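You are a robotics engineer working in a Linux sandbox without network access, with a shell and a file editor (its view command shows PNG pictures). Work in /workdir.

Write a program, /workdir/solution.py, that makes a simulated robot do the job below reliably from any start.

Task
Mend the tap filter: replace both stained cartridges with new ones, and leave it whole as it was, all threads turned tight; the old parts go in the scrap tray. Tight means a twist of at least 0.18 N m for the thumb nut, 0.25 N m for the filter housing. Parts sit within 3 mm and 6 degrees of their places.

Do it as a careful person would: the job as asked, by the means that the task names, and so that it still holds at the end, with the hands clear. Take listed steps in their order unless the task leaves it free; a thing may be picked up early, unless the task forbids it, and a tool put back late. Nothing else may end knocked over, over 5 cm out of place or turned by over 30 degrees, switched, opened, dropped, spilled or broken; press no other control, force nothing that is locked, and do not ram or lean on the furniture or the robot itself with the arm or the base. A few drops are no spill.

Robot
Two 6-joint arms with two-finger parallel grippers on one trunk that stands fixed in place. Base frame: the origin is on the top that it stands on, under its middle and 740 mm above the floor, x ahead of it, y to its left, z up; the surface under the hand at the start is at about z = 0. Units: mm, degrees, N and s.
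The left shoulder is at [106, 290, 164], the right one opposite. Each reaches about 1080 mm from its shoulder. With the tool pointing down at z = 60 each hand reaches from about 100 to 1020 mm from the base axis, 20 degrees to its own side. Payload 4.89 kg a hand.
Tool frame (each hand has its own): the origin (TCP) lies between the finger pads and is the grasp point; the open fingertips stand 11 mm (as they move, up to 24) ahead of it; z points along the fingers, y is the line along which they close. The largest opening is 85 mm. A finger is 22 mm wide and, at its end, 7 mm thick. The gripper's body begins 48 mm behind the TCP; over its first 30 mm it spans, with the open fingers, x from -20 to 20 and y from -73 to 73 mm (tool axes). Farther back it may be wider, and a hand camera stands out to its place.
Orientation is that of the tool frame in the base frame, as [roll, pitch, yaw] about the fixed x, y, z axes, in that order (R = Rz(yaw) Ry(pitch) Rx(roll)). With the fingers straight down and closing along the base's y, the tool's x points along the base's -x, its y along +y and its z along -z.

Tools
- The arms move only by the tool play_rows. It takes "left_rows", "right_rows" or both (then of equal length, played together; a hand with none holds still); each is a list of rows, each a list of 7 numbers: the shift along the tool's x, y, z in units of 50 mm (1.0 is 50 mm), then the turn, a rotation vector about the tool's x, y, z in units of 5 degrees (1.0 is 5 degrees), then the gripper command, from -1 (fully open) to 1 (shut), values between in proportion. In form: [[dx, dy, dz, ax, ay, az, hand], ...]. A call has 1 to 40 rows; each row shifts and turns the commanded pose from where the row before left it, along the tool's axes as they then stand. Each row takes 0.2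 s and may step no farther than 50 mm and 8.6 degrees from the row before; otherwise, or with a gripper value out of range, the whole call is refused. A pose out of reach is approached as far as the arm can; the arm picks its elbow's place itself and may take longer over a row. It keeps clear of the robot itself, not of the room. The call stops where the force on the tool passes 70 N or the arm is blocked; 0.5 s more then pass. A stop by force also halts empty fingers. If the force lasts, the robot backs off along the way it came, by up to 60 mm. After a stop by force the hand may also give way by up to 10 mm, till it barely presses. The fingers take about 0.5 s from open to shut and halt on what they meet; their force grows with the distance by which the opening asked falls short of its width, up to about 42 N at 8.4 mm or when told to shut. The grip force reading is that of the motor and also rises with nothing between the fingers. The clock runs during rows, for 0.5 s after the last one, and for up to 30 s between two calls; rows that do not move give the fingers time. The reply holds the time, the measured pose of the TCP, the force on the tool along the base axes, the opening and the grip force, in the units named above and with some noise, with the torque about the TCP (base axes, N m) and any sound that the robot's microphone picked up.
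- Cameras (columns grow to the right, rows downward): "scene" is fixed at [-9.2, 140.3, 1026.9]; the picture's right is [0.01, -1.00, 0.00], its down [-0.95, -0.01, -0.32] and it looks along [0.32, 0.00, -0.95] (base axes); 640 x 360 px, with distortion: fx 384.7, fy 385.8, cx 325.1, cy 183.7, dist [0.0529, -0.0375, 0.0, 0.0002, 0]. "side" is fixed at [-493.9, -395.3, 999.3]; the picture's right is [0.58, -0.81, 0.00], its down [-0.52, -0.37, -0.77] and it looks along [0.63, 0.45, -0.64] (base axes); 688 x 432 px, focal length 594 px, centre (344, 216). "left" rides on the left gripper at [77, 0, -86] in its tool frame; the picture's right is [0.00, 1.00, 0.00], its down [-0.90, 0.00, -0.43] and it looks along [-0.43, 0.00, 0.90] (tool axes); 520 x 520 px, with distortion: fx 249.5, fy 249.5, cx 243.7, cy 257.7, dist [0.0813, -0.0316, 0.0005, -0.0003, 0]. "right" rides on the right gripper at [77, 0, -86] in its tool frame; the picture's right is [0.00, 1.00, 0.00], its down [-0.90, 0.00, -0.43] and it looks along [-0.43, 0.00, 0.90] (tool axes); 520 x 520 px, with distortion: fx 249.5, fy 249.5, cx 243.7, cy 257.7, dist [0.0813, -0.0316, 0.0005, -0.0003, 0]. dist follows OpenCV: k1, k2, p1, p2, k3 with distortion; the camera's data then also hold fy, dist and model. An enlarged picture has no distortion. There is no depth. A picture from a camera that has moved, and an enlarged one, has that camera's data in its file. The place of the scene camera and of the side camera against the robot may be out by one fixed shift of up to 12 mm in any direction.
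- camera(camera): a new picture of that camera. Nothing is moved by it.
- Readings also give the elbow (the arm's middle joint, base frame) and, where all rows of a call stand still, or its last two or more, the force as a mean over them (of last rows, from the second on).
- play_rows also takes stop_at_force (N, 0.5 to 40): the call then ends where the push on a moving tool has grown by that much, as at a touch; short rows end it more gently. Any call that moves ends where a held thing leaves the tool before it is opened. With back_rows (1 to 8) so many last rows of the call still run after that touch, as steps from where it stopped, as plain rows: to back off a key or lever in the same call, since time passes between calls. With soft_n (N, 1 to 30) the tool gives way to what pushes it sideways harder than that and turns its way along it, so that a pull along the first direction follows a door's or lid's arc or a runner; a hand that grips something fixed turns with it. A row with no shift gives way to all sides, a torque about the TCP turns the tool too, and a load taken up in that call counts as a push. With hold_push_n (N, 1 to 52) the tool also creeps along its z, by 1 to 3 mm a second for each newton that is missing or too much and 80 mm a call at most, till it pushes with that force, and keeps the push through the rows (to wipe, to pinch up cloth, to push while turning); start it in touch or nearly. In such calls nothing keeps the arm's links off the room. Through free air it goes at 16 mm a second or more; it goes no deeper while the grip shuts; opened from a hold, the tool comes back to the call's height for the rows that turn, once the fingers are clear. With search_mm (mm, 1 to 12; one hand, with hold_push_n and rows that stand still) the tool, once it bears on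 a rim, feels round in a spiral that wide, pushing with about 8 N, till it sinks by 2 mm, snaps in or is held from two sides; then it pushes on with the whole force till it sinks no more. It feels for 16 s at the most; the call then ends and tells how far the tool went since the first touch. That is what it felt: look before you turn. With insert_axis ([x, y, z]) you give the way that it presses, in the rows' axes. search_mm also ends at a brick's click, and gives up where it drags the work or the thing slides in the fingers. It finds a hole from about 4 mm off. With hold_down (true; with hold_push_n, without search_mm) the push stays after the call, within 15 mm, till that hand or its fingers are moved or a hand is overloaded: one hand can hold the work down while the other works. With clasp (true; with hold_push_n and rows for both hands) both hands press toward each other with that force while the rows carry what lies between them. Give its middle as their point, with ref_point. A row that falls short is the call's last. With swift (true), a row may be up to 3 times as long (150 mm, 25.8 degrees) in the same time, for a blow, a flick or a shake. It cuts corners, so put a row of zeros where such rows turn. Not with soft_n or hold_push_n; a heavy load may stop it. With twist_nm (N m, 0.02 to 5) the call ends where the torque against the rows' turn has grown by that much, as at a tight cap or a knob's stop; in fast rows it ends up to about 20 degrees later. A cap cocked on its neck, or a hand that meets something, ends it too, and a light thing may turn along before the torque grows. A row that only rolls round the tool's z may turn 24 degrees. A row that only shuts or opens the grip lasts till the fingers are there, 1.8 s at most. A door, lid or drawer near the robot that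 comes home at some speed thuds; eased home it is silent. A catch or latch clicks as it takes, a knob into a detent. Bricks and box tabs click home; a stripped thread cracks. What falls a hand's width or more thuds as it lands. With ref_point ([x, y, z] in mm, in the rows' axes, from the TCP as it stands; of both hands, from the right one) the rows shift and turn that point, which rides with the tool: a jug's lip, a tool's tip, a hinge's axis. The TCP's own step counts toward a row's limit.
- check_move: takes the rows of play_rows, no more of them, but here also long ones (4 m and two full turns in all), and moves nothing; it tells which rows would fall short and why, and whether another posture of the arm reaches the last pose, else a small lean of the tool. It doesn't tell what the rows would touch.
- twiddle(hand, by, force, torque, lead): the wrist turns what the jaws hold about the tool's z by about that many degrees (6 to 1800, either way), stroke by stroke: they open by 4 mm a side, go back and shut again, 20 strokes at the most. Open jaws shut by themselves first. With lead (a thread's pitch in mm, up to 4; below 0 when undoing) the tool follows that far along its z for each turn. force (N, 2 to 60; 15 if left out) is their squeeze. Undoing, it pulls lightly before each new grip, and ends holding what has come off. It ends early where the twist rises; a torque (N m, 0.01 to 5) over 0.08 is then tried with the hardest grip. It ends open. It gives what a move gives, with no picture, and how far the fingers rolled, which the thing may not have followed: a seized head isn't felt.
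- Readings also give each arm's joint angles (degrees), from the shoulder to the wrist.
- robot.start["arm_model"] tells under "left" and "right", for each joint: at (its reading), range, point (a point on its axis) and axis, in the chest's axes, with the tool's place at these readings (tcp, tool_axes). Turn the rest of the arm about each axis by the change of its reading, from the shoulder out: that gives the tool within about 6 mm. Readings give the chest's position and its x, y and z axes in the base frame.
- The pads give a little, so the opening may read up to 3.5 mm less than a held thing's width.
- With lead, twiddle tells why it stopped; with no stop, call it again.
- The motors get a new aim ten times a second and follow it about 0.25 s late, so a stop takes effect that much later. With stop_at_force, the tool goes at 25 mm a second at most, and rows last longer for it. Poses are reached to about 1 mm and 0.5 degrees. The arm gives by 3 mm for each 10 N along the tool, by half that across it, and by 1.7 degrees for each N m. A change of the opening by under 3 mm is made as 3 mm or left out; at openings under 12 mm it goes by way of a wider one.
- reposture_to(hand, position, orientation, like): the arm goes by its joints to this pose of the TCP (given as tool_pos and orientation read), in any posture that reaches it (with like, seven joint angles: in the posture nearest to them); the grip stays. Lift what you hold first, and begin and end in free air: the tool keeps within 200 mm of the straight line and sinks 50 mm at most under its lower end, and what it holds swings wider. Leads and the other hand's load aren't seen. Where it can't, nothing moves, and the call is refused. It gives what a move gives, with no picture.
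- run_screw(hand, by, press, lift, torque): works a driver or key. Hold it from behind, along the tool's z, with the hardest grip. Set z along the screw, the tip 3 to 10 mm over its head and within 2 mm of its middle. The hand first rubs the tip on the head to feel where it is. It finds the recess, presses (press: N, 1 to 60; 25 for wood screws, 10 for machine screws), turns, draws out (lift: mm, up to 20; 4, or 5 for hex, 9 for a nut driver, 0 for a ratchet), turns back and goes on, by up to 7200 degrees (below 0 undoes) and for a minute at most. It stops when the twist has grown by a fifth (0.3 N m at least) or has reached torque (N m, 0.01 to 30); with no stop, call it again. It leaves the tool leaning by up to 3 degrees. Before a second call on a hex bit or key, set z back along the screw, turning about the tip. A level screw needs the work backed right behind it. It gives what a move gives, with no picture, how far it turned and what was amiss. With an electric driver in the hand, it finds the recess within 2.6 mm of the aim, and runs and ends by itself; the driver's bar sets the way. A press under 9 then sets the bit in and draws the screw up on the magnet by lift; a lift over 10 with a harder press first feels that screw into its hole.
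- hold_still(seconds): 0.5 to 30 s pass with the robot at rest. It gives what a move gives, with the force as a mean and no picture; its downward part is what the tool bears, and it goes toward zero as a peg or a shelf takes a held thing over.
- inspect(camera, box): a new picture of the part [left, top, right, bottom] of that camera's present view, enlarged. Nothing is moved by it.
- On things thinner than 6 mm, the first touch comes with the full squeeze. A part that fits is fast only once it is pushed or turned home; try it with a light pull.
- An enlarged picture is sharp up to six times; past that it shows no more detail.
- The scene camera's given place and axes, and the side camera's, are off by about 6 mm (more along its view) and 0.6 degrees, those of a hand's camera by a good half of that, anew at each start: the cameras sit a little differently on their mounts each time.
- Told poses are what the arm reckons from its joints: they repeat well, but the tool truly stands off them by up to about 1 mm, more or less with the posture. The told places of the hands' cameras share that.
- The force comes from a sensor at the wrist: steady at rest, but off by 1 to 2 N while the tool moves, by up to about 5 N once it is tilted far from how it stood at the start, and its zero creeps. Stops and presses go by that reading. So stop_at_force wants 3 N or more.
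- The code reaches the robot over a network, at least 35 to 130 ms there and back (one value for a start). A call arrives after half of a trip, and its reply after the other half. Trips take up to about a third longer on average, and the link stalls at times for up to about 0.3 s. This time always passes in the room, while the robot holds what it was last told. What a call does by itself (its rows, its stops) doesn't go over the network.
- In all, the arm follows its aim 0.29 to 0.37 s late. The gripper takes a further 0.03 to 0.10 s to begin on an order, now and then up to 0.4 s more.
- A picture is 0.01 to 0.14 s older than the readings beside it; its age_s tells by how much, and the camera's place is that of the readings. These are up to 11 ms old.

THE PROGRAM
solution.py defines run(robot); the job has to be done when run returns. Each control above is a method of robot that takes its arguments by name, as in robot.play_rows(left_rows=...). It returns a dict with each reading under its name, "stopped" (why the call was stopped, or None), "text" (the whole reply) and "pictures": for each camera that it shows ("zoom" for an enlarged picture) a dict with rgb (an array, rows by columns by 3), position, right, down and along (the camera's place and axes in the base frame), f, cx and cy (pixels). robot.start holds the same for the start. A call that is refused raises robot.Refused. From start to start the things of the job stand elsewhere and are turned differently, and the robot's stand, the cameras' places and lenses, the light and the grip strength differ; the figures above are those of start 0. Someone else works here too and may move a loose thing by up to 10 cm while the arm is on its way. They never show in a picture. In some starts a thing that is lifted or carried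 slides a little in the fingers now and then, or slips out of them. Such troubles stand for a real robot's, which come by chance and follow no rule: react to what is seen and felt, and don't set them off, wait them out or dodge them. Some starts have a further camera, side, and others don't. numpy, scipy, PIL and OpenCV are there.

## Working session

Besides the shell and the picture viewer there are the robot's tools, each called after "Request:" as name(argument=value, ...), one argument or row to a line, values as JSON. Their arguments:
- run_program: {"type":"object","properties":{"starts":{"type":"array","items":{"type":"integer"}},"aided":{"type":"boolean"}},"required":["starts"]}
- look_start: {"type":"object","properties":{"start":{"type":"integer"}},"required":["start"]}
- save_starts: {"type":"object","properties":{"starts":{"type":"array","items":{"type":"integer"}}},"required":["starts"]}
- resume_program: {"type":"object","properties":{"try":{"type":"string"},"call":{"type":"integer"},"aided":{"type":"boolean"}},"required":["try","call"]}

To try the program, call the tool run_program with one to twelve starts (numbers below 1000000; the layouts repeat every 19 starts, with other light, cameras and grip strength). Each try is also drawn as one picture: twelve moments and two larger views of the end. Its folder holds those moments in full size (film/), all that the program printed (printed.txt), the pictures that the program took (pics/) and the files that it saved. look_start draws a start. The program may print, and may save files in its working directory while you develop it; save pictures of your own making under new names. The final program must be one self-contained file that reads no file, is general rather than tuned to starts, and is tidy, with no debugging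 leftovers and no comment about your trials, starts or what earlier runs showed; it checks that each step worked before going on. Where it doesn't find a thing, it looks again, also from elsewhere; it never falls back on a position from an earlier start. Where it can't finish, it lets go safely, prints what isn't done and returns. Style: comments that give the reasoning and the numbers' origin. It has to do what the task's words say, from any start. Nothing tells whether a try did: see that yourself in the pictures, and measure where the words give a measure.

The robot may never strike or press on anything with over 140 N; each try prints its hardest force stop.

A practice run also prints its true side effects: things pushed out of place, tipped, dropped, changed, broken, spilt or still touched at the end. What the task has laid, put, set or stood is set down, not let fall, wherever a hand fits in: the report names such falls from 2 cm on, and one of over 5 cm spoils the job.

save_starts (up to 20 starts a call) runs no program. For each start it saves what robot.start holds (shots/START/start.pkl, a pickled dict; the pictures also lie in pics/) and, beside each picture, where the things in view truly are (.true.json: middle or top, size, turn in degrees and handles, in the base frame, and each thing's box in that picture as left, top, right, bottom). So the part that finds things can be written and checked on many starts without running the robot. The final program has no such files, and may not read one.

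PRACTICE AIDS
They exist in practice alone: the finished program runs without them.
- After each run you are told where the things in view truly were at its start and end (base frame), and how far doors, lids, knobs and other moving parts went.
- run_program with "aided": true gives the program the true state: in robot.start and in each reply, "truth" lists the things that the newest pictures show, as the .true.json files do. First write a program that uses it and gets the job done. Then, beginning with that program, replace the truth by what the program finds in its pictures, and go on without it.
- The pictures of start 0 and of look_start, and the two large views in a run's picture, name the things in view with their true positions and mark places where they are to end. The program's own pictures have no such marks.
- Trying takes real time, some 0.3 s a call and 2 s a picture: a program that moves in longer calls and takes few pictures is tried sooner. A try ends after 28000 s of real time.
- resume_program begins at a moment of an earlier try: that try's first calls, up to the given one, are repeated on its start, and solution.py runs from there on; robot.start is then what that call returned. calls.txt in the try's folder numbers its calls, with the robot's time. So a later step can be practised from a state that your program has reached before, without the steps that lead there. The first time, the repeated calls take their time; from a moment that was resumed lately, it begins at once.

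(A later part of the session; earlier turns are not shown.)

Request:
run_program(
  starts=[175,176,177,178,179,180,181,182,183,184,185,186],
)

```text
start 175: the program ran to its end; ended at 768 s after 406 calls; force stops 0; side effects: none; picture: runs/031_start175/film.png
truly, at the start (base frame, mm): bowl seal middle [284.0, 240.0, 36.0], turned -82.0 degrees; sediment cartridge middle [165.0, 186.0, 6.0], turned 118.0 degrees; carbon cartridge middle [284.0, 240.0, 73.0], turned -82.0 degrees; sediment cartridge middle [284.0, 113.0, 6.0], turned -119.0 degrees; resin cartridge middle [284.0, 240.0, 107.0], turned -82.0 degrees; filter housing middle [284.0, 240.0, 90.0], turned -82.0 degrees; stained cartridge middle [284.0, 240.0, 56.0], turned -82.0 degrees; stained cartridge middle [284.0, 240.0, 90.0], turned -82.0 degrees; scrap top [177.0, -51.0, 2.0], turned -142.0 degrees; leaflet middle [505.0, 363.0, 130.0], turned -91.0 degrees
truly, at the end (base frame, mm): bowl seal middle [284.0, 240.0, 36.0], turned -82.0 degrees; sediment cartridge middle [284.0, 241.0, 90.0], turned 118.0 degrees; carbon cartridge middle [284.0, 241.0, 73.0], turned -82.0 degrees; sediment cartridge middle [283.0, 241.0, 56.0], turned -119.0 degrees; resin cartridge middle [285.0, 241.0, 107.0], turned -113.0 degrees; filter housing middle [284.0, 240.0, 90.0], turned 65.0 degrees; stained cartridge middle [200.0, -32.0, 10.0], turned -52.0 degrees; stained cartridge middle [152.0, -67.0, 10.0], turned -82.0 degrees; scrap top [177.0, -51.0, 2.0], turned -142.0 degrees
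The nut is tightened to 0.3 N m.
The housing is tightened to 0.4 N m.
The filter is mended, and the old cartridges lie in the tray.

start 176: the program ran to its end; ended at 743 s after 416 calls; force stops 0; side effects: none; picture: runs/031_start176/film.png
truly, at the start (base frame, mm): bowl seal middle [274.0, 110.0, 34.0], turned -101.0 degrees; sediment cartridge middle [117.0, 17.0, 5.0], turned -140.0 degrees; carbon cartridge middle [274.0, 110.0, 72.0], turned -101.0 degrees; sediment cartridge middle [148.0, 115.0, 5.0], turned -77.0 degrees; resin cartridge middle [274.0, 110.0, 106.0], turned -101.0 degrees; filter housing middle [274.0, 110.0, 89.0], turned -101.0 degrees; stained cartridge middle [274.0, 110.0, 55.0], turned -101.0 degrees; stained cartridge middle [274.0, 110.0, 89.0], turned -101.0 degrees; scrap top [207.0, -137.0, 0.0], turned -91.0 degrees; leaflet middle [530.0, -52.0, 129.0], turned -89.0 degrees
truly, at the end (base frame, mm): bowl seal middle [274.0, 110.0, 34.0], turned -101.0 degrees; sediment cartridge middle [274.0, 109.0, 55.0], turned -140.0 degrees; carbon cartridge middle [274.0, 110.0, 72.0], turned -105.0 degrees; sediment cartridge middle [274.0, 110.0, 89.0], turned -75.0 degrees; resin cartridge middle [274.0, 110.0, 106.0], turned -112.0 degrees; filter housing middle [274.0, 110.0, 89.0], turned 66.0 degrees; stained cartridge middle [209.0, -107.0, 9.0], turned -121.0 degrees; stained cartridge middle [207.0, -164.0, 9.0], turned -172.0 degrees; scrap top [207.0, -137.0, 0.0], turned -91.0 degrees; leaflet middle [530.0, -52.0, 129.0], turned -89.0 degrees
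The nut is tightened to 0.3 N m.
The housing is tightened to 0.4 N m.
The filter is mended, and the old cartridges lie in the tray.

start 177: the program ran to its end; ended at 789 s after 445 calls; force stops 0; side effects: none; picture: runs/031_start177/film.png
truly, at the start (base frame, mm): bowl seal middle [271.0, 163.0, 34.0], turned -105.0 degrees; sediment cartridge middle [188.0, -5.0, 4.0], turned -115.0 degrees; carbon cartridge middle [271.0, 163.0, 71.0], turned -105.0 degrees; sediment cartridge middle [418.0, 116.0, 4.0], turned 73.0 degrees; resin cartridge middle [271.0, 163.0, 105.0], turned -105.0 degrees; filter housing middle [271.0, 163.0, 88.0], turned -105.0 degrees; stained cartridge middle [271.0, 163.0, 54.0], turned -105.0 degrees; stained cartridge middle [271.0, 163.0, 88.0], turned -105.0 degrees; scrap top [137.0, -157.0, 0.0], turned 106.0 degrees; leaflet middle [586.0, 105.0, 128.0], turned -99.0 degrees
truly, at the end (base frame, mm): bowl seal middle [271.0, 163.0, 34.0], turned -105.0 degrees; sediment cartridge middle [272.0, 163.0, 54.0], turned -125.0 degrees; carbon cartridge middle [271.0, 163.0, 71.0], turned -103.0 degrees; sediment cartridge middle [272.0, 162.0, 88.0], turned 73.0 degrees; resin cartridge middle [272.0, 163.0, 105.0], turned -104.0 degrees; filter housing middle [271.0, 163.0, 88.0], turned 58.0 degrees; stained cartridge middle [145.0, -184.0, 8.0], turned 170.0 degrees; stained cartridge middle [126.0, -126.0, 8.0], turned -114.0 degrees; scrap top [137.0, -157.0, 0.0], turned 106.0 degrees; leaflet middle [586.0, 105.0, 128.0], turned -99.0 degrees
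Trouble with the housing: stopped in row 16 (right hand): the held thing left the tool; the commanded pose is now the measured one
The nut is tightened to 0.3 N m.
The housing is tightened to 0.4 N m.
The filter is mended, and the old cartridges lie in the tray.

start 178: the program ran to its end; ended at 757 s after 428 calls; force stops 0; side effects: none; picture: runs/031_start178/film.png
truly, at the start (base frame, mm): bowl seal middle [321.0, 85.0, 32.0], turned -99.0 degrees; sediment cartridge middle [91.0, 59.0, 2.0], turned 8.0 degrees; carbon cartridge middle [321.0, 85.0, 69.0], turned -99.0 degrees; sediment cartridge middle [212.0, 162.0, 2.0], turned -87.0 degrees; resin cartridge middle [321.0, 85.0, 103.0], turned -99.0 degrees; filter housing middle [321.0, 85.0, 86.0], turned -99.0 degrees; stained cartridge middle [321.0, 85.0, 52.0], turned -99.0 degrees; stained cartridge middle [321.0, 85.0, 86.0], turned -99.0 degrees; scrap top [343.0, -107.0, -2.0], turned -77.0 degrees; leaflet middle [645.0, 116.0, 126.0], turned -115.0 degrees; scrap tray middle [343.0, -107.0, 8.0], turned -77.0 degrees
truly, at the end (base frame, mm): bowl seal middle [321.0, 85.0, 32.0], turned -99.0 degrees; sediment cartridge middle [321.0, 85.0, 86.0], turned 7.0 degrees; carbon cartridge middle [322.0, 86.0, 69.0], turned -100.0 degrees; sediment cartridge middle [322.0, 86.0, 52.0], turned -88.0 degrees; resin cartridge middle [321.0, 85.0, 103.0], turned -128.0 degrees; filter housing middle [321.0, 85.0, 86.0], turned 82.0 degrees; stained cartridge middle [338.0, -80.0, 6.0], turned -129.0 degrees; stained cartridge middle [348.0, -135.0, 6.0], turned -129.0 degrees; scrap top [343.0, -107.0, -2.0], turned -77.0 degrees; scrap tray middle [343.0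, -107.0, 8.0], turned -77.0 degrees; leaflet middle [645.0, 116.0, 126.0], turned -115.0 degrees
Trouble with the new cartridge: it is not where it was last seen
The nut is tightened to 0.3 N m.
The housing is tightened to 0.4 N m.
The filter is mended, and the old cartridges lie in the tray.

start 179: the program ran to its end; ended at 739 s after 436 calls; force stops 0; side effects: none; picture: runs/031_start179/film.png
truly, at the start (base frame, mm): bowl seal middle [317.0, 44.0, 32.0], turned -97.0 degrees; sediment cartridge middle [96.0, -82.0, 3.0], turned 88.0 degrees; carbon cartridge middle [317.0, 44.0, 70.0], turned -97.0 degrees; sediment cartridge middle [258.0, -125.0, 3.0], turned 163.0 degrees; resin cartridge middle [317.0, 44.0, 104.0], turned -97.0 degrees; filter housing middle [317.0, 44.0, 86.0], turned -97.0 degrees; stained cartridge middle [317.0, 44.0, 53.0], turned -97.0 degrees; stained cartridge middle [317.0, 44.0, 87.0], turned -97.0 degrees; scrap top [374.0, -234.0, -2.0], turned -123.0 degrees; leaflet middle [640.0, 143.0, 127.0], turned -107.0 degrees; scrap tray middle [374.0, -234.0, 8.0], turned -123.0 degrees
truly, at the end (base frame, mm): bowl seal middle [317.0, 44.0, 32.0], turned -97.0 degrees; sediment cartridge middle [317.0, 43.0, 87.0], turned 92.0 degrees; carbon cartridge middle [317.0, 43.0, 70.0], turned -112.0 degrees; sediment cartridge middle [317.0, 44.0, 53.0], turned 164.0 degrees; resin cartridge middle [317.0, 44.0, 104.0], turned -108.0 degrees; filter housing middle [317.0, 44.0, 86.0], turned 94.0 degrees; stained cartridge middle [391.0, -211.0, 7.0], turned -131.0 degrees; stained cartridge middle [353.0, -257.0, 7.0], turned 163.0 degrees; scrap top [374.0, -234.0, -2.0], turned -123.0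 degrees; leaflet middle [640.0, 143.0, 127.0], turned -107.0 degrees; scrap tray middle [374.0, -234.0, 8.0], turned -123.0 degrees
Trouble with the carbon cartridge: stopped in row 9 (right hand): the held thing left the tool; the commanded pose is now the measured one
The nut is tightened to 0.3 N m.
The housing is tightened to 0.4 N m.
The filter is mended, and the old cartridges lie in the tray.

start 180: the program ran to its end; ended at 760 s after 429 calls; force stops 0; side effects: none; picture: runs/031_start180/film.png
truly, at the start (base frame, mm): bowl seal middle [350.0, 158.0, 32.0], turned -90.0 degrees; sediment cartridge middle [176.0, -105.0, 3.0], turned 156.0 degrees; carbon cartridge middle [350.0, 158.0, 69.0], turned -90.0 degrees; sediment cartridge middle [216.0, 116.0, 3.0], turned -136.0 degrees; resin cartridge middle [350.0, 158.0, 103.0], turned -90.0 degrees; filter housing middle [350.0, 158.0, 86.0], turned -90.0 degrees; stained cartridge middle [350.0, 158.0, 53.0], turned -90.0 degrees; stained cartridge middle [350.0, 158.0, 86.0], turned -90.0 degrees; scrap top [396.0, -63.0, -2.0], turned 153.0 degrees; scrap tray middle [396.0, -63.0, 8.0], turned 153.0 degrees; leaflet middle [671.0, 219.0, 127.0], turned -83.0 degrees
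truly, at the end (base frame, mm): bowl seal middle [350.0, 158.0, 32.0], turned -90.0 degrees; sediment cartridge middle [349.0, 158.0, 53.0], turned 167.0 degrees; carbon cartridge middle [349.0, 158.0, 70.0], turned -90.0 degrees; sediment cartridge middle [350.0, 158.0, 86.0], turned -137.0 degrees; resin cartridge middle [349.0, 159.0, 103.0], turned -88.0 degrees; filter housing middle [350.0, 158.0, 86.0], turned 93.0 degrees; stained cartridge middle [423.0, -76.0, 7.0], turned -120.0 degrees; stained cartridge middle [367.0, -48.0, 7.0], turned -99.0 degrees; scrap top [396.0, -63.0, -2.0], turned 153.0 degrees; scrap tray middle [396.0, -63.0, 8.0], turned 153.0 degrees
The nut is tightened to 0.3 N m.
The housing is tightened to 0.4 N m.
The filter is mended, and the old cartridges lie in the tray.

start 181: the program ran to its end; ended at 765 s after 444 calls; force stops 0; side effects: none; picture: runs/031_start181/film.png
truly, at the start (base frame, mm): bowl seal middle [243.0, 116.0, 29.0], turned -77.0 degrees; sediment cartridge middle [158.0, 6.0, -1.0], turned 83.0 degrees; carbon cartridge middle [243.0, 116.0, 66.0], turned -77.0 degrees; sediment cartridge middle [100.0, 123.0, -1.0], turned -102.0 degrees; resin cartridge middle [243.0, 116.0, 100.0], turned -77.0 degrees; thumb nut middle [243.0, 116.0, 116.0], turned -77.0 degrees; filter housing middle [243.0, 116.0, 83.0], turned -77.0 degrees; stained cartridge middle [243.0, 116.0, 49.0], turned -77.0 degrees; stained cartridge middle [243.0, 116.0, 83.0], turned -77.0 degrees; scrap top [324.0, -90.0, -5.0], turned -84.0 degrees; leaflet middle [541.0, 272.0, 123.0], turned -85.0 degrees; scrap tray middle [324.0, -90.0, 5.0], turned -84.0 degrees
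truly, at the end (base frame, mm): bowl seal middle [243.0, 116.0, 29.0], turned -77.0 degrees; sediment cartridge middle [243.0, 116.0, 49.0], turned 82.0 degrees; carbon cartridge middle [243.0, 116.0, 66.0], turned -76.0 degrees; sediment cartridge middle [243.0, 116.0, 83.0], turned -101.0 degrees; resin cartridge middle [244.0, 115.0, 100.0], turned -96.0 degrees; thumb nut middle [243.0, 116.0, 116.0], turned 50.0 degrees; filter housing middle [243.0, 116.0, 83.0], turned 89.0 degrees; stained cartridge middle [322.0, -61.0, 3.0], turned -76.0 degrees; stained cartridge middle [325.0, -118.0, 3.0], turned -123.0 degrees; scrap top [324.0, -90.0, -5.0], turned -84.0 degrees
The nut is tightened to 0.3 N m.
Trouble with the housing: it has shifted in the fingers
The housing is tightened to 0.4 N m.
The filter is mended, and the old cartridges lie in the tray.

start 182: the program ran to its end; ended at 803 s after 447 calls; force stops 0; side effects: none; picture: runs/031_start182/film.png
truly, at the start (base frame, mm): bowl seal middle [343.0, 130.0, 31.0], turned -98.0 degrees; sediment cartridge middle [333.0, -2.0, 2.0], turned -63.0 degrees; carbon cartridge middle [343.0, 130.0, 68.0], turned -98.0 degrees; sediment cartridge middle [257.0, -31.0, 2.0], turned -112.0 degrees; resin cartridge middle [343.0, 130.0, 102.0], turned -98.0 degrees; filter housing middle [343.0, 130.0, 85.0], turned -98.0 degrees; stained cartridge middle [343.0, 130.0, 52.0], turned -98.0 degrees; stained cartridge middle [343.0, 130.0, 85.0], turned -98.0 degrees; scrap top [181.0, 157.0, -3.0], turned 112.0 degrees; leaflet middle [559.0, 0.0, 126.0], turned -103.0 degrees
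truly, at the end (base frame, mm): bowl seal middle [343.0, 130.0, 31.0], turned -98.0 degrees; sediment cartridge middle [343.0, 130.0, 85.0], turned -66.0 degrees; carbon cartridge middle [343.0, 130.0, 69.0], turned -100.0 degrees; sediment cartridge middle [343.0, 130.0, 52.0], turned -112.0 degrees; resin cartridge middle [343.0, 130.0, 102.0], turned -99.0 degrees; filter housing middle [343.0, 130.0, 85.0], turned 78.0 degrees; stained cartridge middle [170.0, 183.0, 6.0], turned 62.0 degrees; stained cartridge middle [191.0, 129.0, 6.0], turned -138.0 degrees; scrap top [181.0, 157.0, -3.0], turned 112.0 degrees; leaflet middle [559.0, 0.0, 126.0], turned -103.0 degrees
Trouble with the carbon cartridge: it has shifted in the fingers
The nut is tightened to 0.3 N m.
The housing is tightened to 0.4 N m.
The filter is mended, and the old cartridges lie in the tray.

start 183: the program ran to its end; ended at 738 s after 416 calls; force stops 0; side effects: none; picture: runs/031_start183/film.png
truly, at the start (base frame, mm): bowl seal middle [252.0, 172.0, 29.0], turned -76.0 degrees; sediment cartridge middle [145.0, 112.0, 0.0], turned 50.0 degrees; carbon cartridge middle [252.0, 172.0, 67.0], turned -76.0 degrees; sediment cartridge middle [317.0, 52.0, 0.0], turned -19.0 degrees; resin cartridge middle [252.0, 172.0, 101.0], turned -76.0 degrees; filter housing middle [252.0, 172.0, 83.0], turned -76.0 degrees; stained cartridge middle [252.0, 172.0, 50.0], turned -76.0 degrees; stained cartridge middle [252.0, 172.0, 84.0], turned -76.0 degrees; scrap top [158.0, -130.0, -5.0], turned 150.0 degrees; leaflet middle [525.0, 361.0, 124.0], turned -89.0 degrees; scrap tray middle [158.0, -130.0, 5.0], turned 150.0 degrees
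truly, at the end (base frame, mm): bowl seal middle [252.0, 172.0, 29.0], turned -76.0 degrees; sediment cartridge middle [252.0, 172.0, 84.0], turned 51.0 degrees; carbon cartridge middle [253.0, 172.0, 67.0], turned -77.0 degrees; sediment cartridge middle [253.0, 172.0, 50.0], turned -16.0 degrees; resin cartridge middle [253.0, 172.0, 101.0], turned -85.0 degrees; filter housing middle [252.0, 172.0, 83.0], turned 87.0 degrees; stained cartridge middle [134.0, -117.0, 4.0], turned -85.0 degrees; stained cartridge middle [181.0, -142.0, 4.0], turned -96.0 degrees; scrap top [158.0, -130.0, -5.0], turned 150.0 degrees
The nut is tightened to 0.3 N m.
The housing is tightened to 0.4 N m.
The filter is mended, and the old cartridges lie in the tray.

start 184: the program ran to its end; ended at 817 s after 437 calls; force stops 0; side effects: none; picture: runs/031_start184/film.png
truly, at the start (base frame, mm): sediment cartridge middle [-11.0, -126.0, -1.0], turned -7.0 degrees; carbon cartridge middle [101.0, -118.0, 66.0], turned 121.0 degrees; sediment cartridge middle [209.0, -62.0, -1.0], turned -21.0 degrees; resin cartridge middle [101.0, -118.0, 100.0], turned 121.0 degrees; filter housing middle [101.0, -118.0, 83.0], turned 121.0 degrees; stained cartridge middle [101.0, -118.0, 49.0], turned 121.0 degrees; stained cartridge middle [101.0, -118.0, 83.0], turned 121.0 degrees; scrap top [215.0, 169.0, -5.0], turned 149.0 degrees
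truly, at the end (base frame, mm): bowl seal middle [101.0, -118.0, 29.0], turned 121.0 degrees; sediment cartridge middle [101.0, -119.0, 49.0], turned -27.0 degrees; carbon cartridge middle [102.0, -118.0, 66.0], turned 123.0 degrees; sediment cartridge middle [101.0, -118.0, 83.0], turned -22.0 degrees; resin cartridge middle [102.0, -118.0, 100.0], turned 125.0 degrees; thumb nut middle [101.0, -118.0, 116.0], turned -93.0 degrees; filter housing middle [101.0, -118.0, 83.0], turned -55.0 degrees; stained cartridge middle [241.0, 152.0, 3.0], turned 12.0 degrees; stained cartridge middle [190.0, 182.0, 3.0], turned 152.0 degrees; scrap top [215.0, 169.0, -5.0], turned 149.0 degrees
The nut is tightened to 0.3 N m.
Trouble with the housing: it has shifted in the fingers
The housing is tightened to 0.4 N m.
The filter is mended, and the old cartridges lie in the tray.

start 185: the program ran to its end; ended at 718 s after 419 calls; force stops 0; side effects: none; picture: runs/031_start185/film.png
truly, at the start (base frame, mm): bowl seal middle [269.0, 92.0, 33.0], turned -78.0 degrees; sediment cartridge middle [127.0, -127.0, 3.0], turned 118.0 degrees; carbon cartridge middle [269.0, 92.0, 70.0], turned -78.0 degrees; sediment cartridge middle [161.0, 116.0, 3.0], turned -26.0 degrees; resin cartridge middle [269.0, 92.0, 104.0], turned -78.0 degrees; filter housing middle [269.0, 92.0, 87.0], turned -78.0 degrees; stained cartridge middle [269.0, 92.0, 53.0], turned -78.0 degrees; stained cartridge middle [269.0, 92.0, 87.0], turned -78.0 degrees; scrap top [319.0, -126.0, -1.0], turned 74.0 degrees; leaflet middle [542.0, 265.0, 127.0], turned -65.0 degrees; scrap tray middle [319.0, -126.0, 9.0], turned 74.0 degrees
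truly, at the end (base frame, mm): bowl seal middle [269.0, 92.0, 33.0], turned -78.0 degrees; sediment cartridge middle [269.0, 92.0, 53.0], turned 118.0 degrees; carbon cartridge middle [269.0, 93.0, 70.0], turned -83.0 degrees; sediment cartridge middle [269.0, 92.0, 87.0], turned -26.0 degrees; resin cartridge middle [269.0, 92.0, 104.0], turned -77.0 degrees; filter housing middle [269.0, 92.0, 87.0], turned 88.0 degrees; stained cartridge middle [327.0, -98.0, 7.0], turned -108.0 degrees; stained cartridge middle [309.0, -152.0, 7.0], turned -177.0 degrees; scrap top [319.0, -126.0, -1.0], turned 74.0 degrees; leaflet middle [542.0, 265.0, 127.0], turned -65.0 degrees; scrap tray middle [319.0, -126.0, 9.0], turned 74.0 degrees
The nut is tightened to 0.3 N m.
The housing is tightened to 0.4 N m.
The filter is mended, and the old cartridges lie in the tray.

start 186: the program ran to its end; ended at 740 s after 437 calls; force stops 0; side effects: none; picture: runs/031_start186/film.png
truly, at the start (base frame, mm): bowl seal middle [295.0, 204.0, 29.0], turned -81.0 degrees; sediment cartridge middle [86.0, 11.0, 0.0], turned 165.0 degrees; carbon cartridge middle [295.0, 204.0, 66.0], turned -81.0 degrees; sediment cartridge middle [384.0, 70.0, 0.0], turned 65.0 degrees; resin cartridge middle [295.0, 204.0, 100.0], turned -81.0 degrees; thumb nut middle [295.0, 204.0, 116.0], turned -81.0 degrees; filter housing middle [295.0, 204.0, 83.0], turned -81.0 degrees; stained cartridge middle [295.0, 204.0, 50.0], turned -81.0 degrees; stained cartridge middle [295.0, 204.0, 83.0], turned -81.0 degrees; scrap top [445.0, -59.0, -5.0], turned -48.0 degrees; leaflet middle [553.0, 331.0, 124.0], turned -94.0 degrees; scrap tray middle [445.0, -59.0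, 5.0], turned -48.0 degrees
truly, at the end (base frame, mm): bowl seal middle [295.0, 204.0, 29.0], turned -81.0 degrees; sediment cartridge middle [295.0, 204.0, 83.0], turned 166.0 degrees; carbon cartridge middle [295.0, 204.0, 67.0], turned -81.0 degrees; sediment cartridge middle [295.0, 204.0, 50.0], turned 76.0 degrees; resin cartridge middle [295.0, 204.0, 100.0], turned -90.0 degrees; thumb nut middle [295.0, 204.0, 116.0], turned 62.0 degrees; filter housing middle [295.0, 204.0, 83.0], turned 110.0 degrees; stained cartridge middle [428.0, -38.0, 4.0], turned -111.0 degrees; stained cartridge middle [461.0, -82.0, 4.0], turned -121.0 degrees; scrap top [445.0, -59.0, -5.0], turned -48.0 degrees; scrap tray middle [445.0, -59.0, 5.0], turned -48.0 degrees
Trouble with the nut: stopped in row 15 (right hand): the held thing left the tool; the commanded pose is now the measured one
The nut is tightened to 0.3 N m.
The housing is tightened to 0.4 N m.
The filter is mended, and the old cartridges lie in the tray.
```

View /workdir/runs/031_start186/film.png

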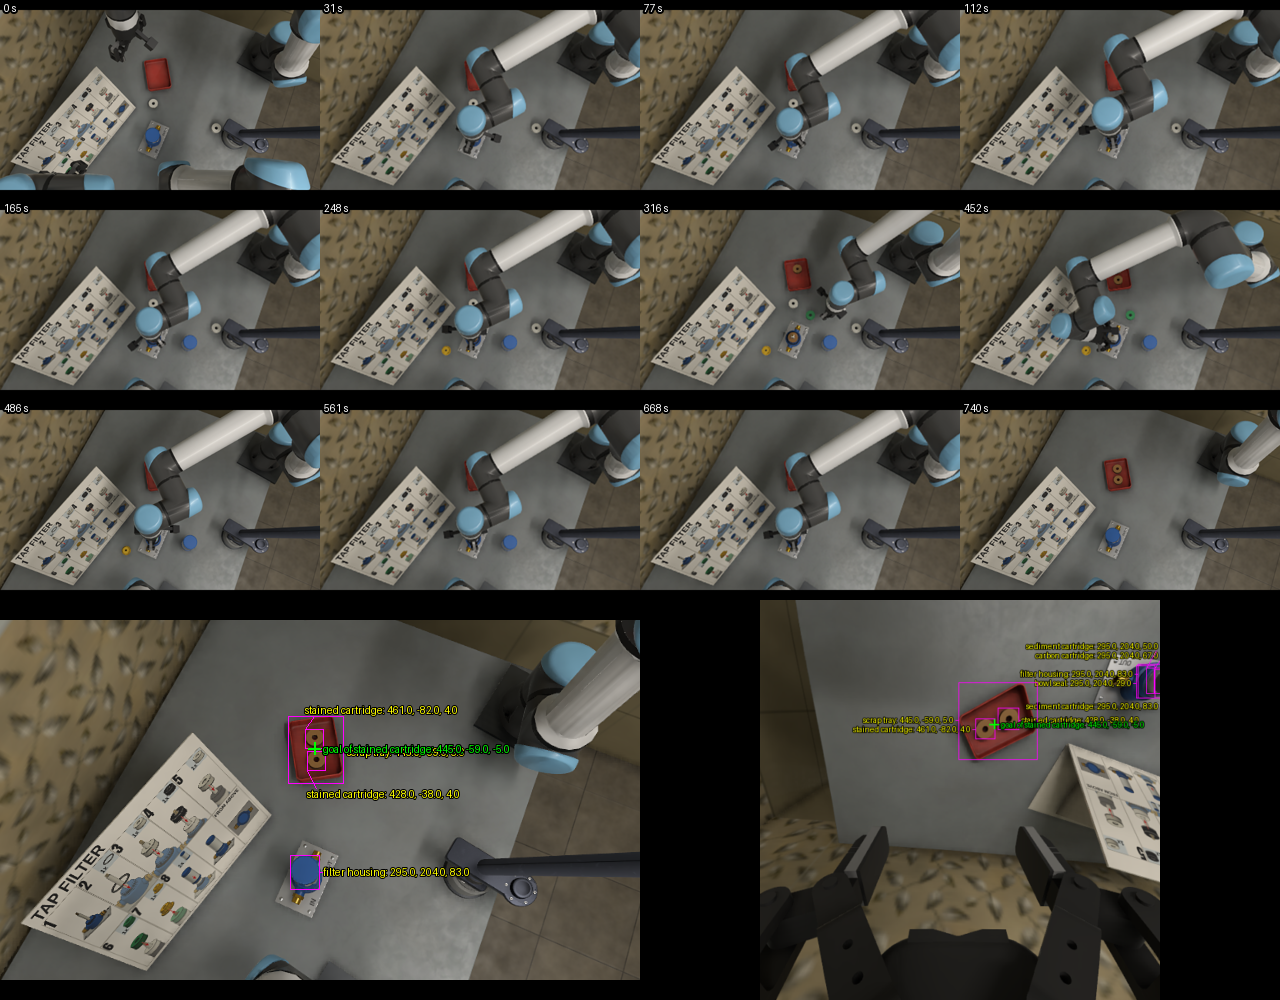

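View /workdir/runs/031_start177/film.png

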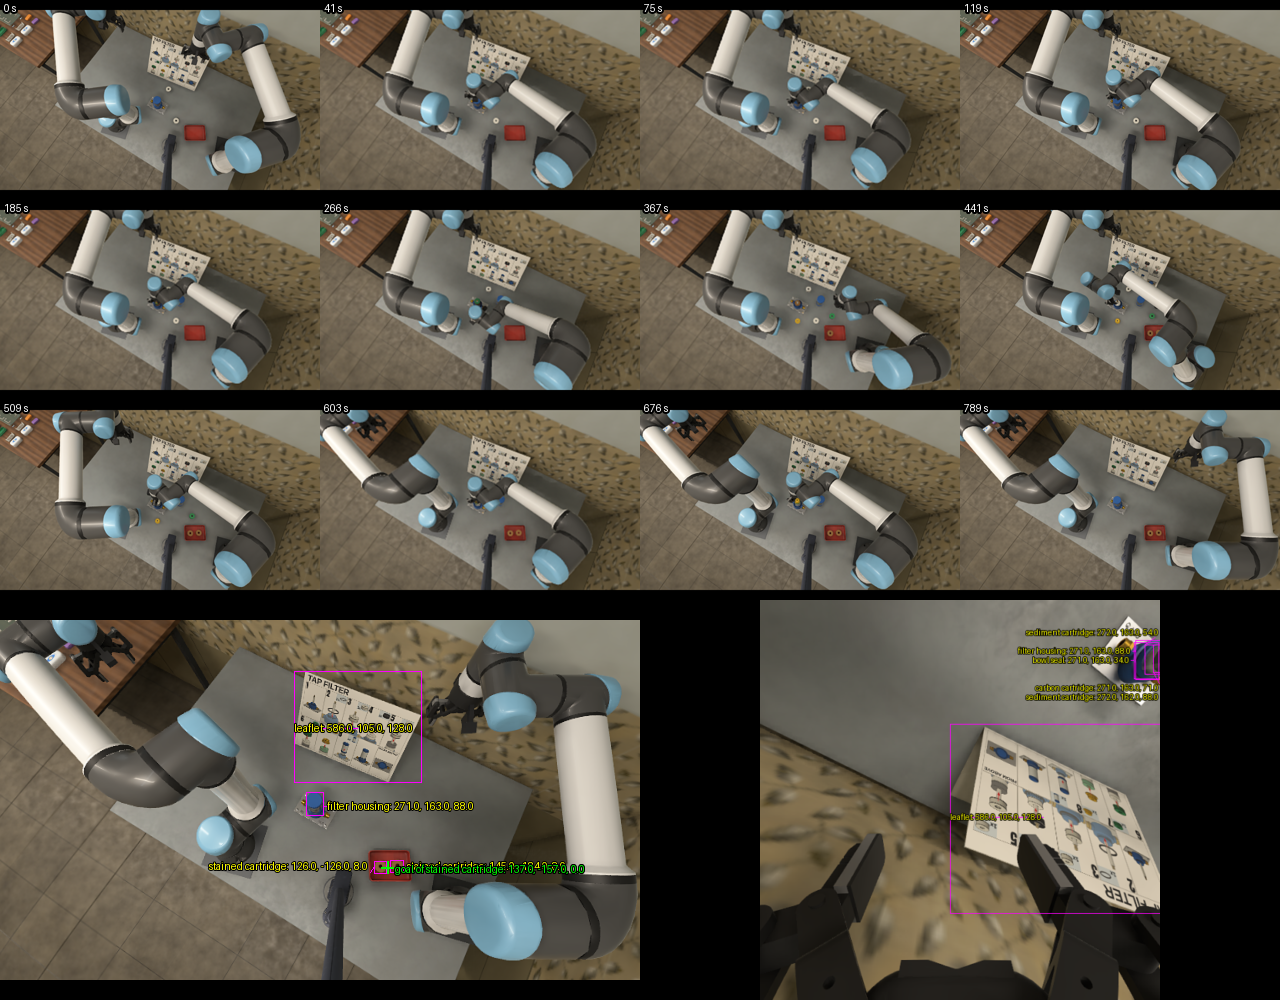

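View /workdir/runs/031_start179/film.png

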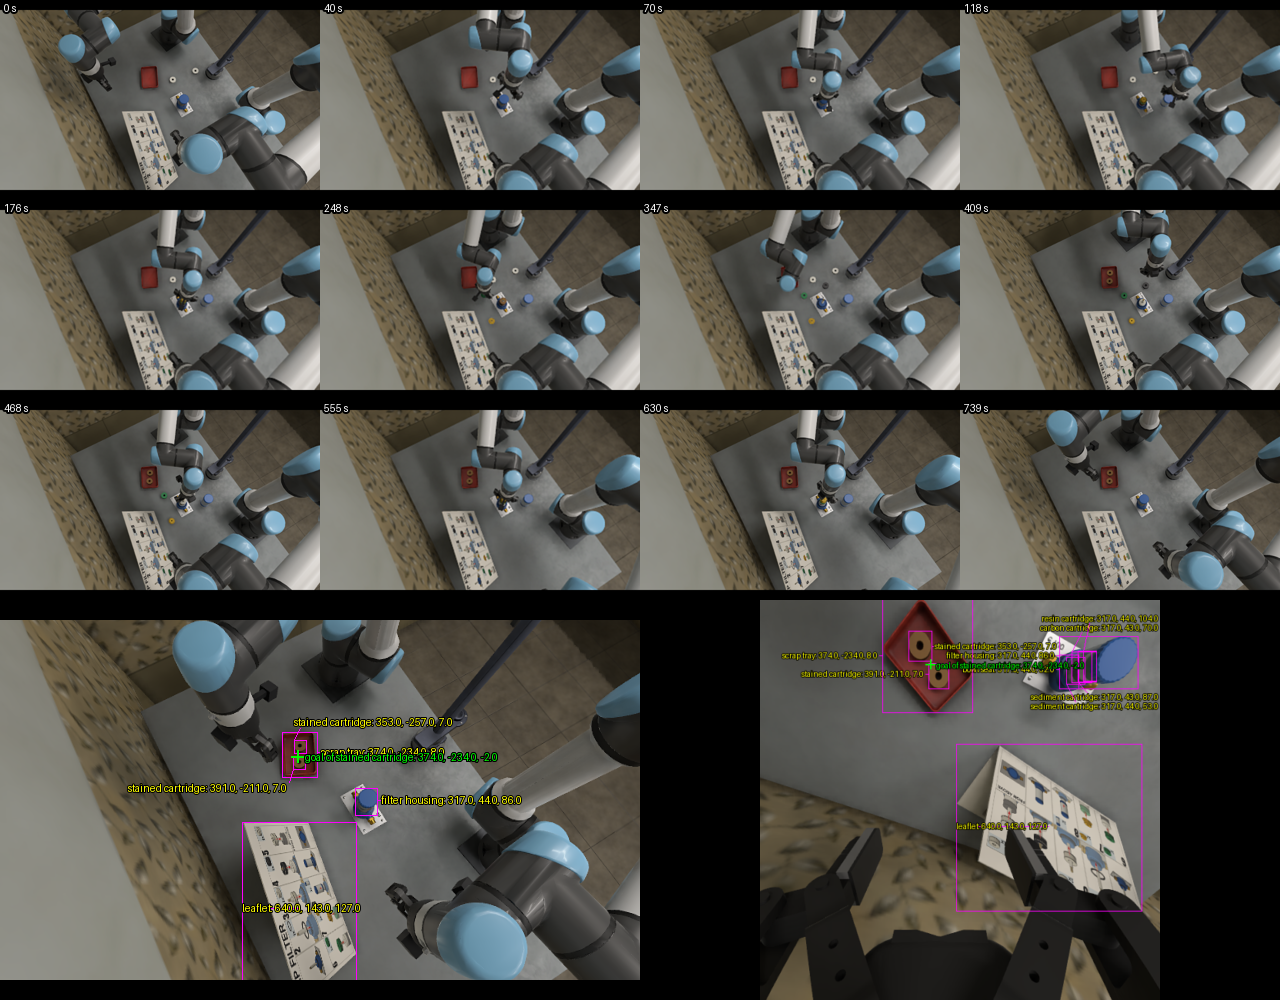

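```bash
cd /workdir && ls runs/031_start181 && for s in 181 182 184; do echo == $s; ls runs/031_start$s/pics | wc -l; cat runs/031_start$s/printed.txt; done; sed -n 1,5p runs/031_start181/calls.txt | cut -c1-250
```

```text
calls.txt
film
film.png
pics
printed.txt
solution.py
== 181
186
The nut is tightened to 0.3 N m.
Trouble with the housing: it has shifted in the fingers
The housing is tightened to 0.4 N m.
The filter is mended, and the old cartridges lie in the tray.
== 182
186
Trouble with the carbon cartridge: it has shifted in the fingers
The nut is tightened to 0.3 N m.
The housing is tightened to 0.4 N m.
The filter is mended, and the old cartridges lie in the tray.
== 184
186
The nut is tightened to 0.3 N m.
Trouble with the housing: it has shifted in the fingers
The housing is tightened to 0.4 N m.
The filter is mended, and the old cartridges lie in the tray.
1 0.1 s camera
2 0.2 s camera
3 0.2 s camera
4 0.3 s camera
5 2.2 s check_move
```

```bash
cd /workdir && for s in 181 184 182; do echo == $s; ls runs/031_start$s/pics | grep png | tr '\n' ' '; echo; done; cat runs/031_start181/pics/$(ls runs/031_start181/pics | grep json | tail -5 | head -1)
```

```text
== 181
000_left.png 000_right.png 000_scene.png 000_side.png 001_scene.png 002_side.png 003_right.png 004_left.png 010_scene.png 011_zoom.png 018_zoom.png 033_right.png 034_zoom.png 037_zoom.png 041_zoom.png 044_zoom.png 050_right.png 051_zoom.png 056_right.png 057_zoom.png 061_right.png 062_zoom.png 063_right.png 064_right.png 065_zoom.png 066_right.png 067_zoom.png 068_scene.png 072_zoom.png 113_zoom.png 114_scene.png 118_zoom.png 176_zoom.png 180_zoom.png 181_zoom.png 182_scene.png 186_zoom.png 199_zoom.png 204_zoom.png 205_zoom.png 206_scene.png 210_zoom.png 219_right.png 224_zoom.png 227_zoom.png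 228_zoom.png 229_scene.png 232_zoom.png 245_zoom.png 248_zoom.png 249_zoom.png 250_scene.png 254_zoom.png 263_right.png 268_zoom.png 269_scene.png 272_zoom.png 275_zoom.png 282_zoom.png 289_zoom.png 290_scene.png 294_zoom.png 297_zoom.png 302_zoom.png 310_zoom.png 311_scene.png 317_zoom.png 320_zoom.png 327_zoom.png 333_zoom.png 334_scene.png 338_zoom.png 341_zoom.png 346_zoom.png 353_zoom.png 354_scene.png 358_zoom.png 362_zoom.png 369_zoom.png 413_zoom.png 414_scene.png 418_zoom.png 421_zoom.png 427_zoom.png 437_zoom.png 439_right.png 440_zoom.png 441_scene.png 444_zoom.png 448_zoom.png 455_zoom.png 483_zoom.png 487_scene.png 
== 184
000_left.png 000_right.png 000_scene.png 000_side.png 001_scene.png 002_side.png 003_right.png 004_left.png 010_scene.png 011_zoom.png 019_zoom.png 032_left.png 033_zoom.png 036_zoom.png 040_zoom.png 043_zoom.png 048_left.png 049_zoom.png 053_left.png 054_zoom.png 058_left.png 059_zoom.png 060_left.png 061_left.png 062_zoom.png 063_left.png 064_zoom.png 065_scene.png 069_zoom.png 111_zoom.png 112_scene.png 116_zoom.png 173_zoom.png 177_zoom.png 178_zoom.png 179_scene.png 182_zoom.png 195_zoom.png 200_zoom.png 201_zoom.png 202_scene.png 205_zoom.png 214_left.png 220_zoom.png 225_zoom.png 226_zoom.png 227_scene.png 231_zoom.png 244_zoom.png 248_zoom.png 249_zoom.png 250_scene.png 253_zoom.png 262_left.png 267_zoom.png 268_scene.png 272_zoom.png 275_zoom.png 283_zoom.png 291_zoom.png 292_scene.png 296_zoom.png 299_zoom.png 304_zoom.png 312_zoom.png 313_scene.png 316_zoom.png 320_zoom.png 325_zoom.png 332_zoom.png 333_scene.png 337_zoom.png 340_zoom.png 345_zoom.png 352_zoom.png 353_scene.png 356_zoom.png 359_zoom.png 365_zoom.png 410_zoom.png 411_scene.png 414_zoom.png 417_zoom.png 422_zoom.png 433_zoom.png 435_left.png 436_zoom.png 437_scene.png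 441_zoom.png 445_zoom.png 451_zoom.png 480_zoom.png 483_scene.png 
== 182
000_left.png 000_right.png 000_scene.png 000_side.png 001_scene.png 002_side.png 003_right.png 004_left.png 010_scene.png 011_zoom.png 015_zoom.png 028_right.png 029_zoom.png 033_zoom.png 036_zoom.png 040_zoom.png 046_right.png 047_zoom.png 050_right.png 052_zoom.png 055_right.png 056_zoom.png 057_right.png 059_right.png 060_zoom.png 061_right.png 062_zoom.png 063_scene.png 066_zoom.png 108_zoom.png 109_scene.png 113_zoom.png 174_zoom.png 178_zoom.png 179_zoom.png 180_scene.png 184_zoom.png 199_zoom.png 203_zoom.png 204_zoom.png 205_scene.png 208_zoom.png 218_right.png 224_zoom.png 229_zoom.png 230_zoom.png 231_scene.png 234_zoom.png 249_zoom.png 253_zoom.png 254_zoom.png 255_scene.png 258_zoom.png 267_right.png 273_zoom.png 274_scene.png 278_zoom.png 281_zoom.png 289_zoom.png 296_zoom.png 297_scene.png 301_zoom.png 304_zoom.png 311_zoom.png 321_zoom.png 323_right.png 324_zoom.png 325_scene.png 328_zoom.png 331_zoom.png 336_zoom.png 343_zoom.png 344_scene.png 347_zoom.png 351_zoom.png 357_zoom.png 365_zoom.png 366_scene.png 369_zoom.png 373_zoom.png 380_zoom.png 387_zoom.png 388_scene.png 392_zoom.png 395_zoom.png 400_zoom.png 443_zoom.png 444_scene.png 450_zoom.png 453_zoom.png 460_zoom.png 489_zoom.png 492_scene.png 
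{"position": [292.1, 180.3, 234.5], "right": [-0.8724, 0.4887, 0.0028], "down": [0.4429, 0.7882, 0.4275], "along": [0.2067, 0.3742, -0.904], "f": 812.2, "cx": 270.0, "cy": 243.0, "age_s": 0.047}
```

```bash
cd /workdir && python - <<'E'
import cv2, numpy as np
rows=[]
for s,ns in ((181,(421,427,448,455)),(184,(417,422,445,451)),(182,(304,311,331,336))):
    r=[]
    for n in ns:
        im=cv2.imread(f'runs/031_start{s}/pics/{n}_zoom.png')
        im=cv2.resize(im,(320,300))
        cv2.putText(im,f'{s}/{n}',(4,16),0,0.55,(0,255,255),2)
        r.append(im)
    rows.append(np.hstack(r))
cv2.imwrite('dev/shift031.png',np.vstack(rows))
E
```

```text
(no output)
```

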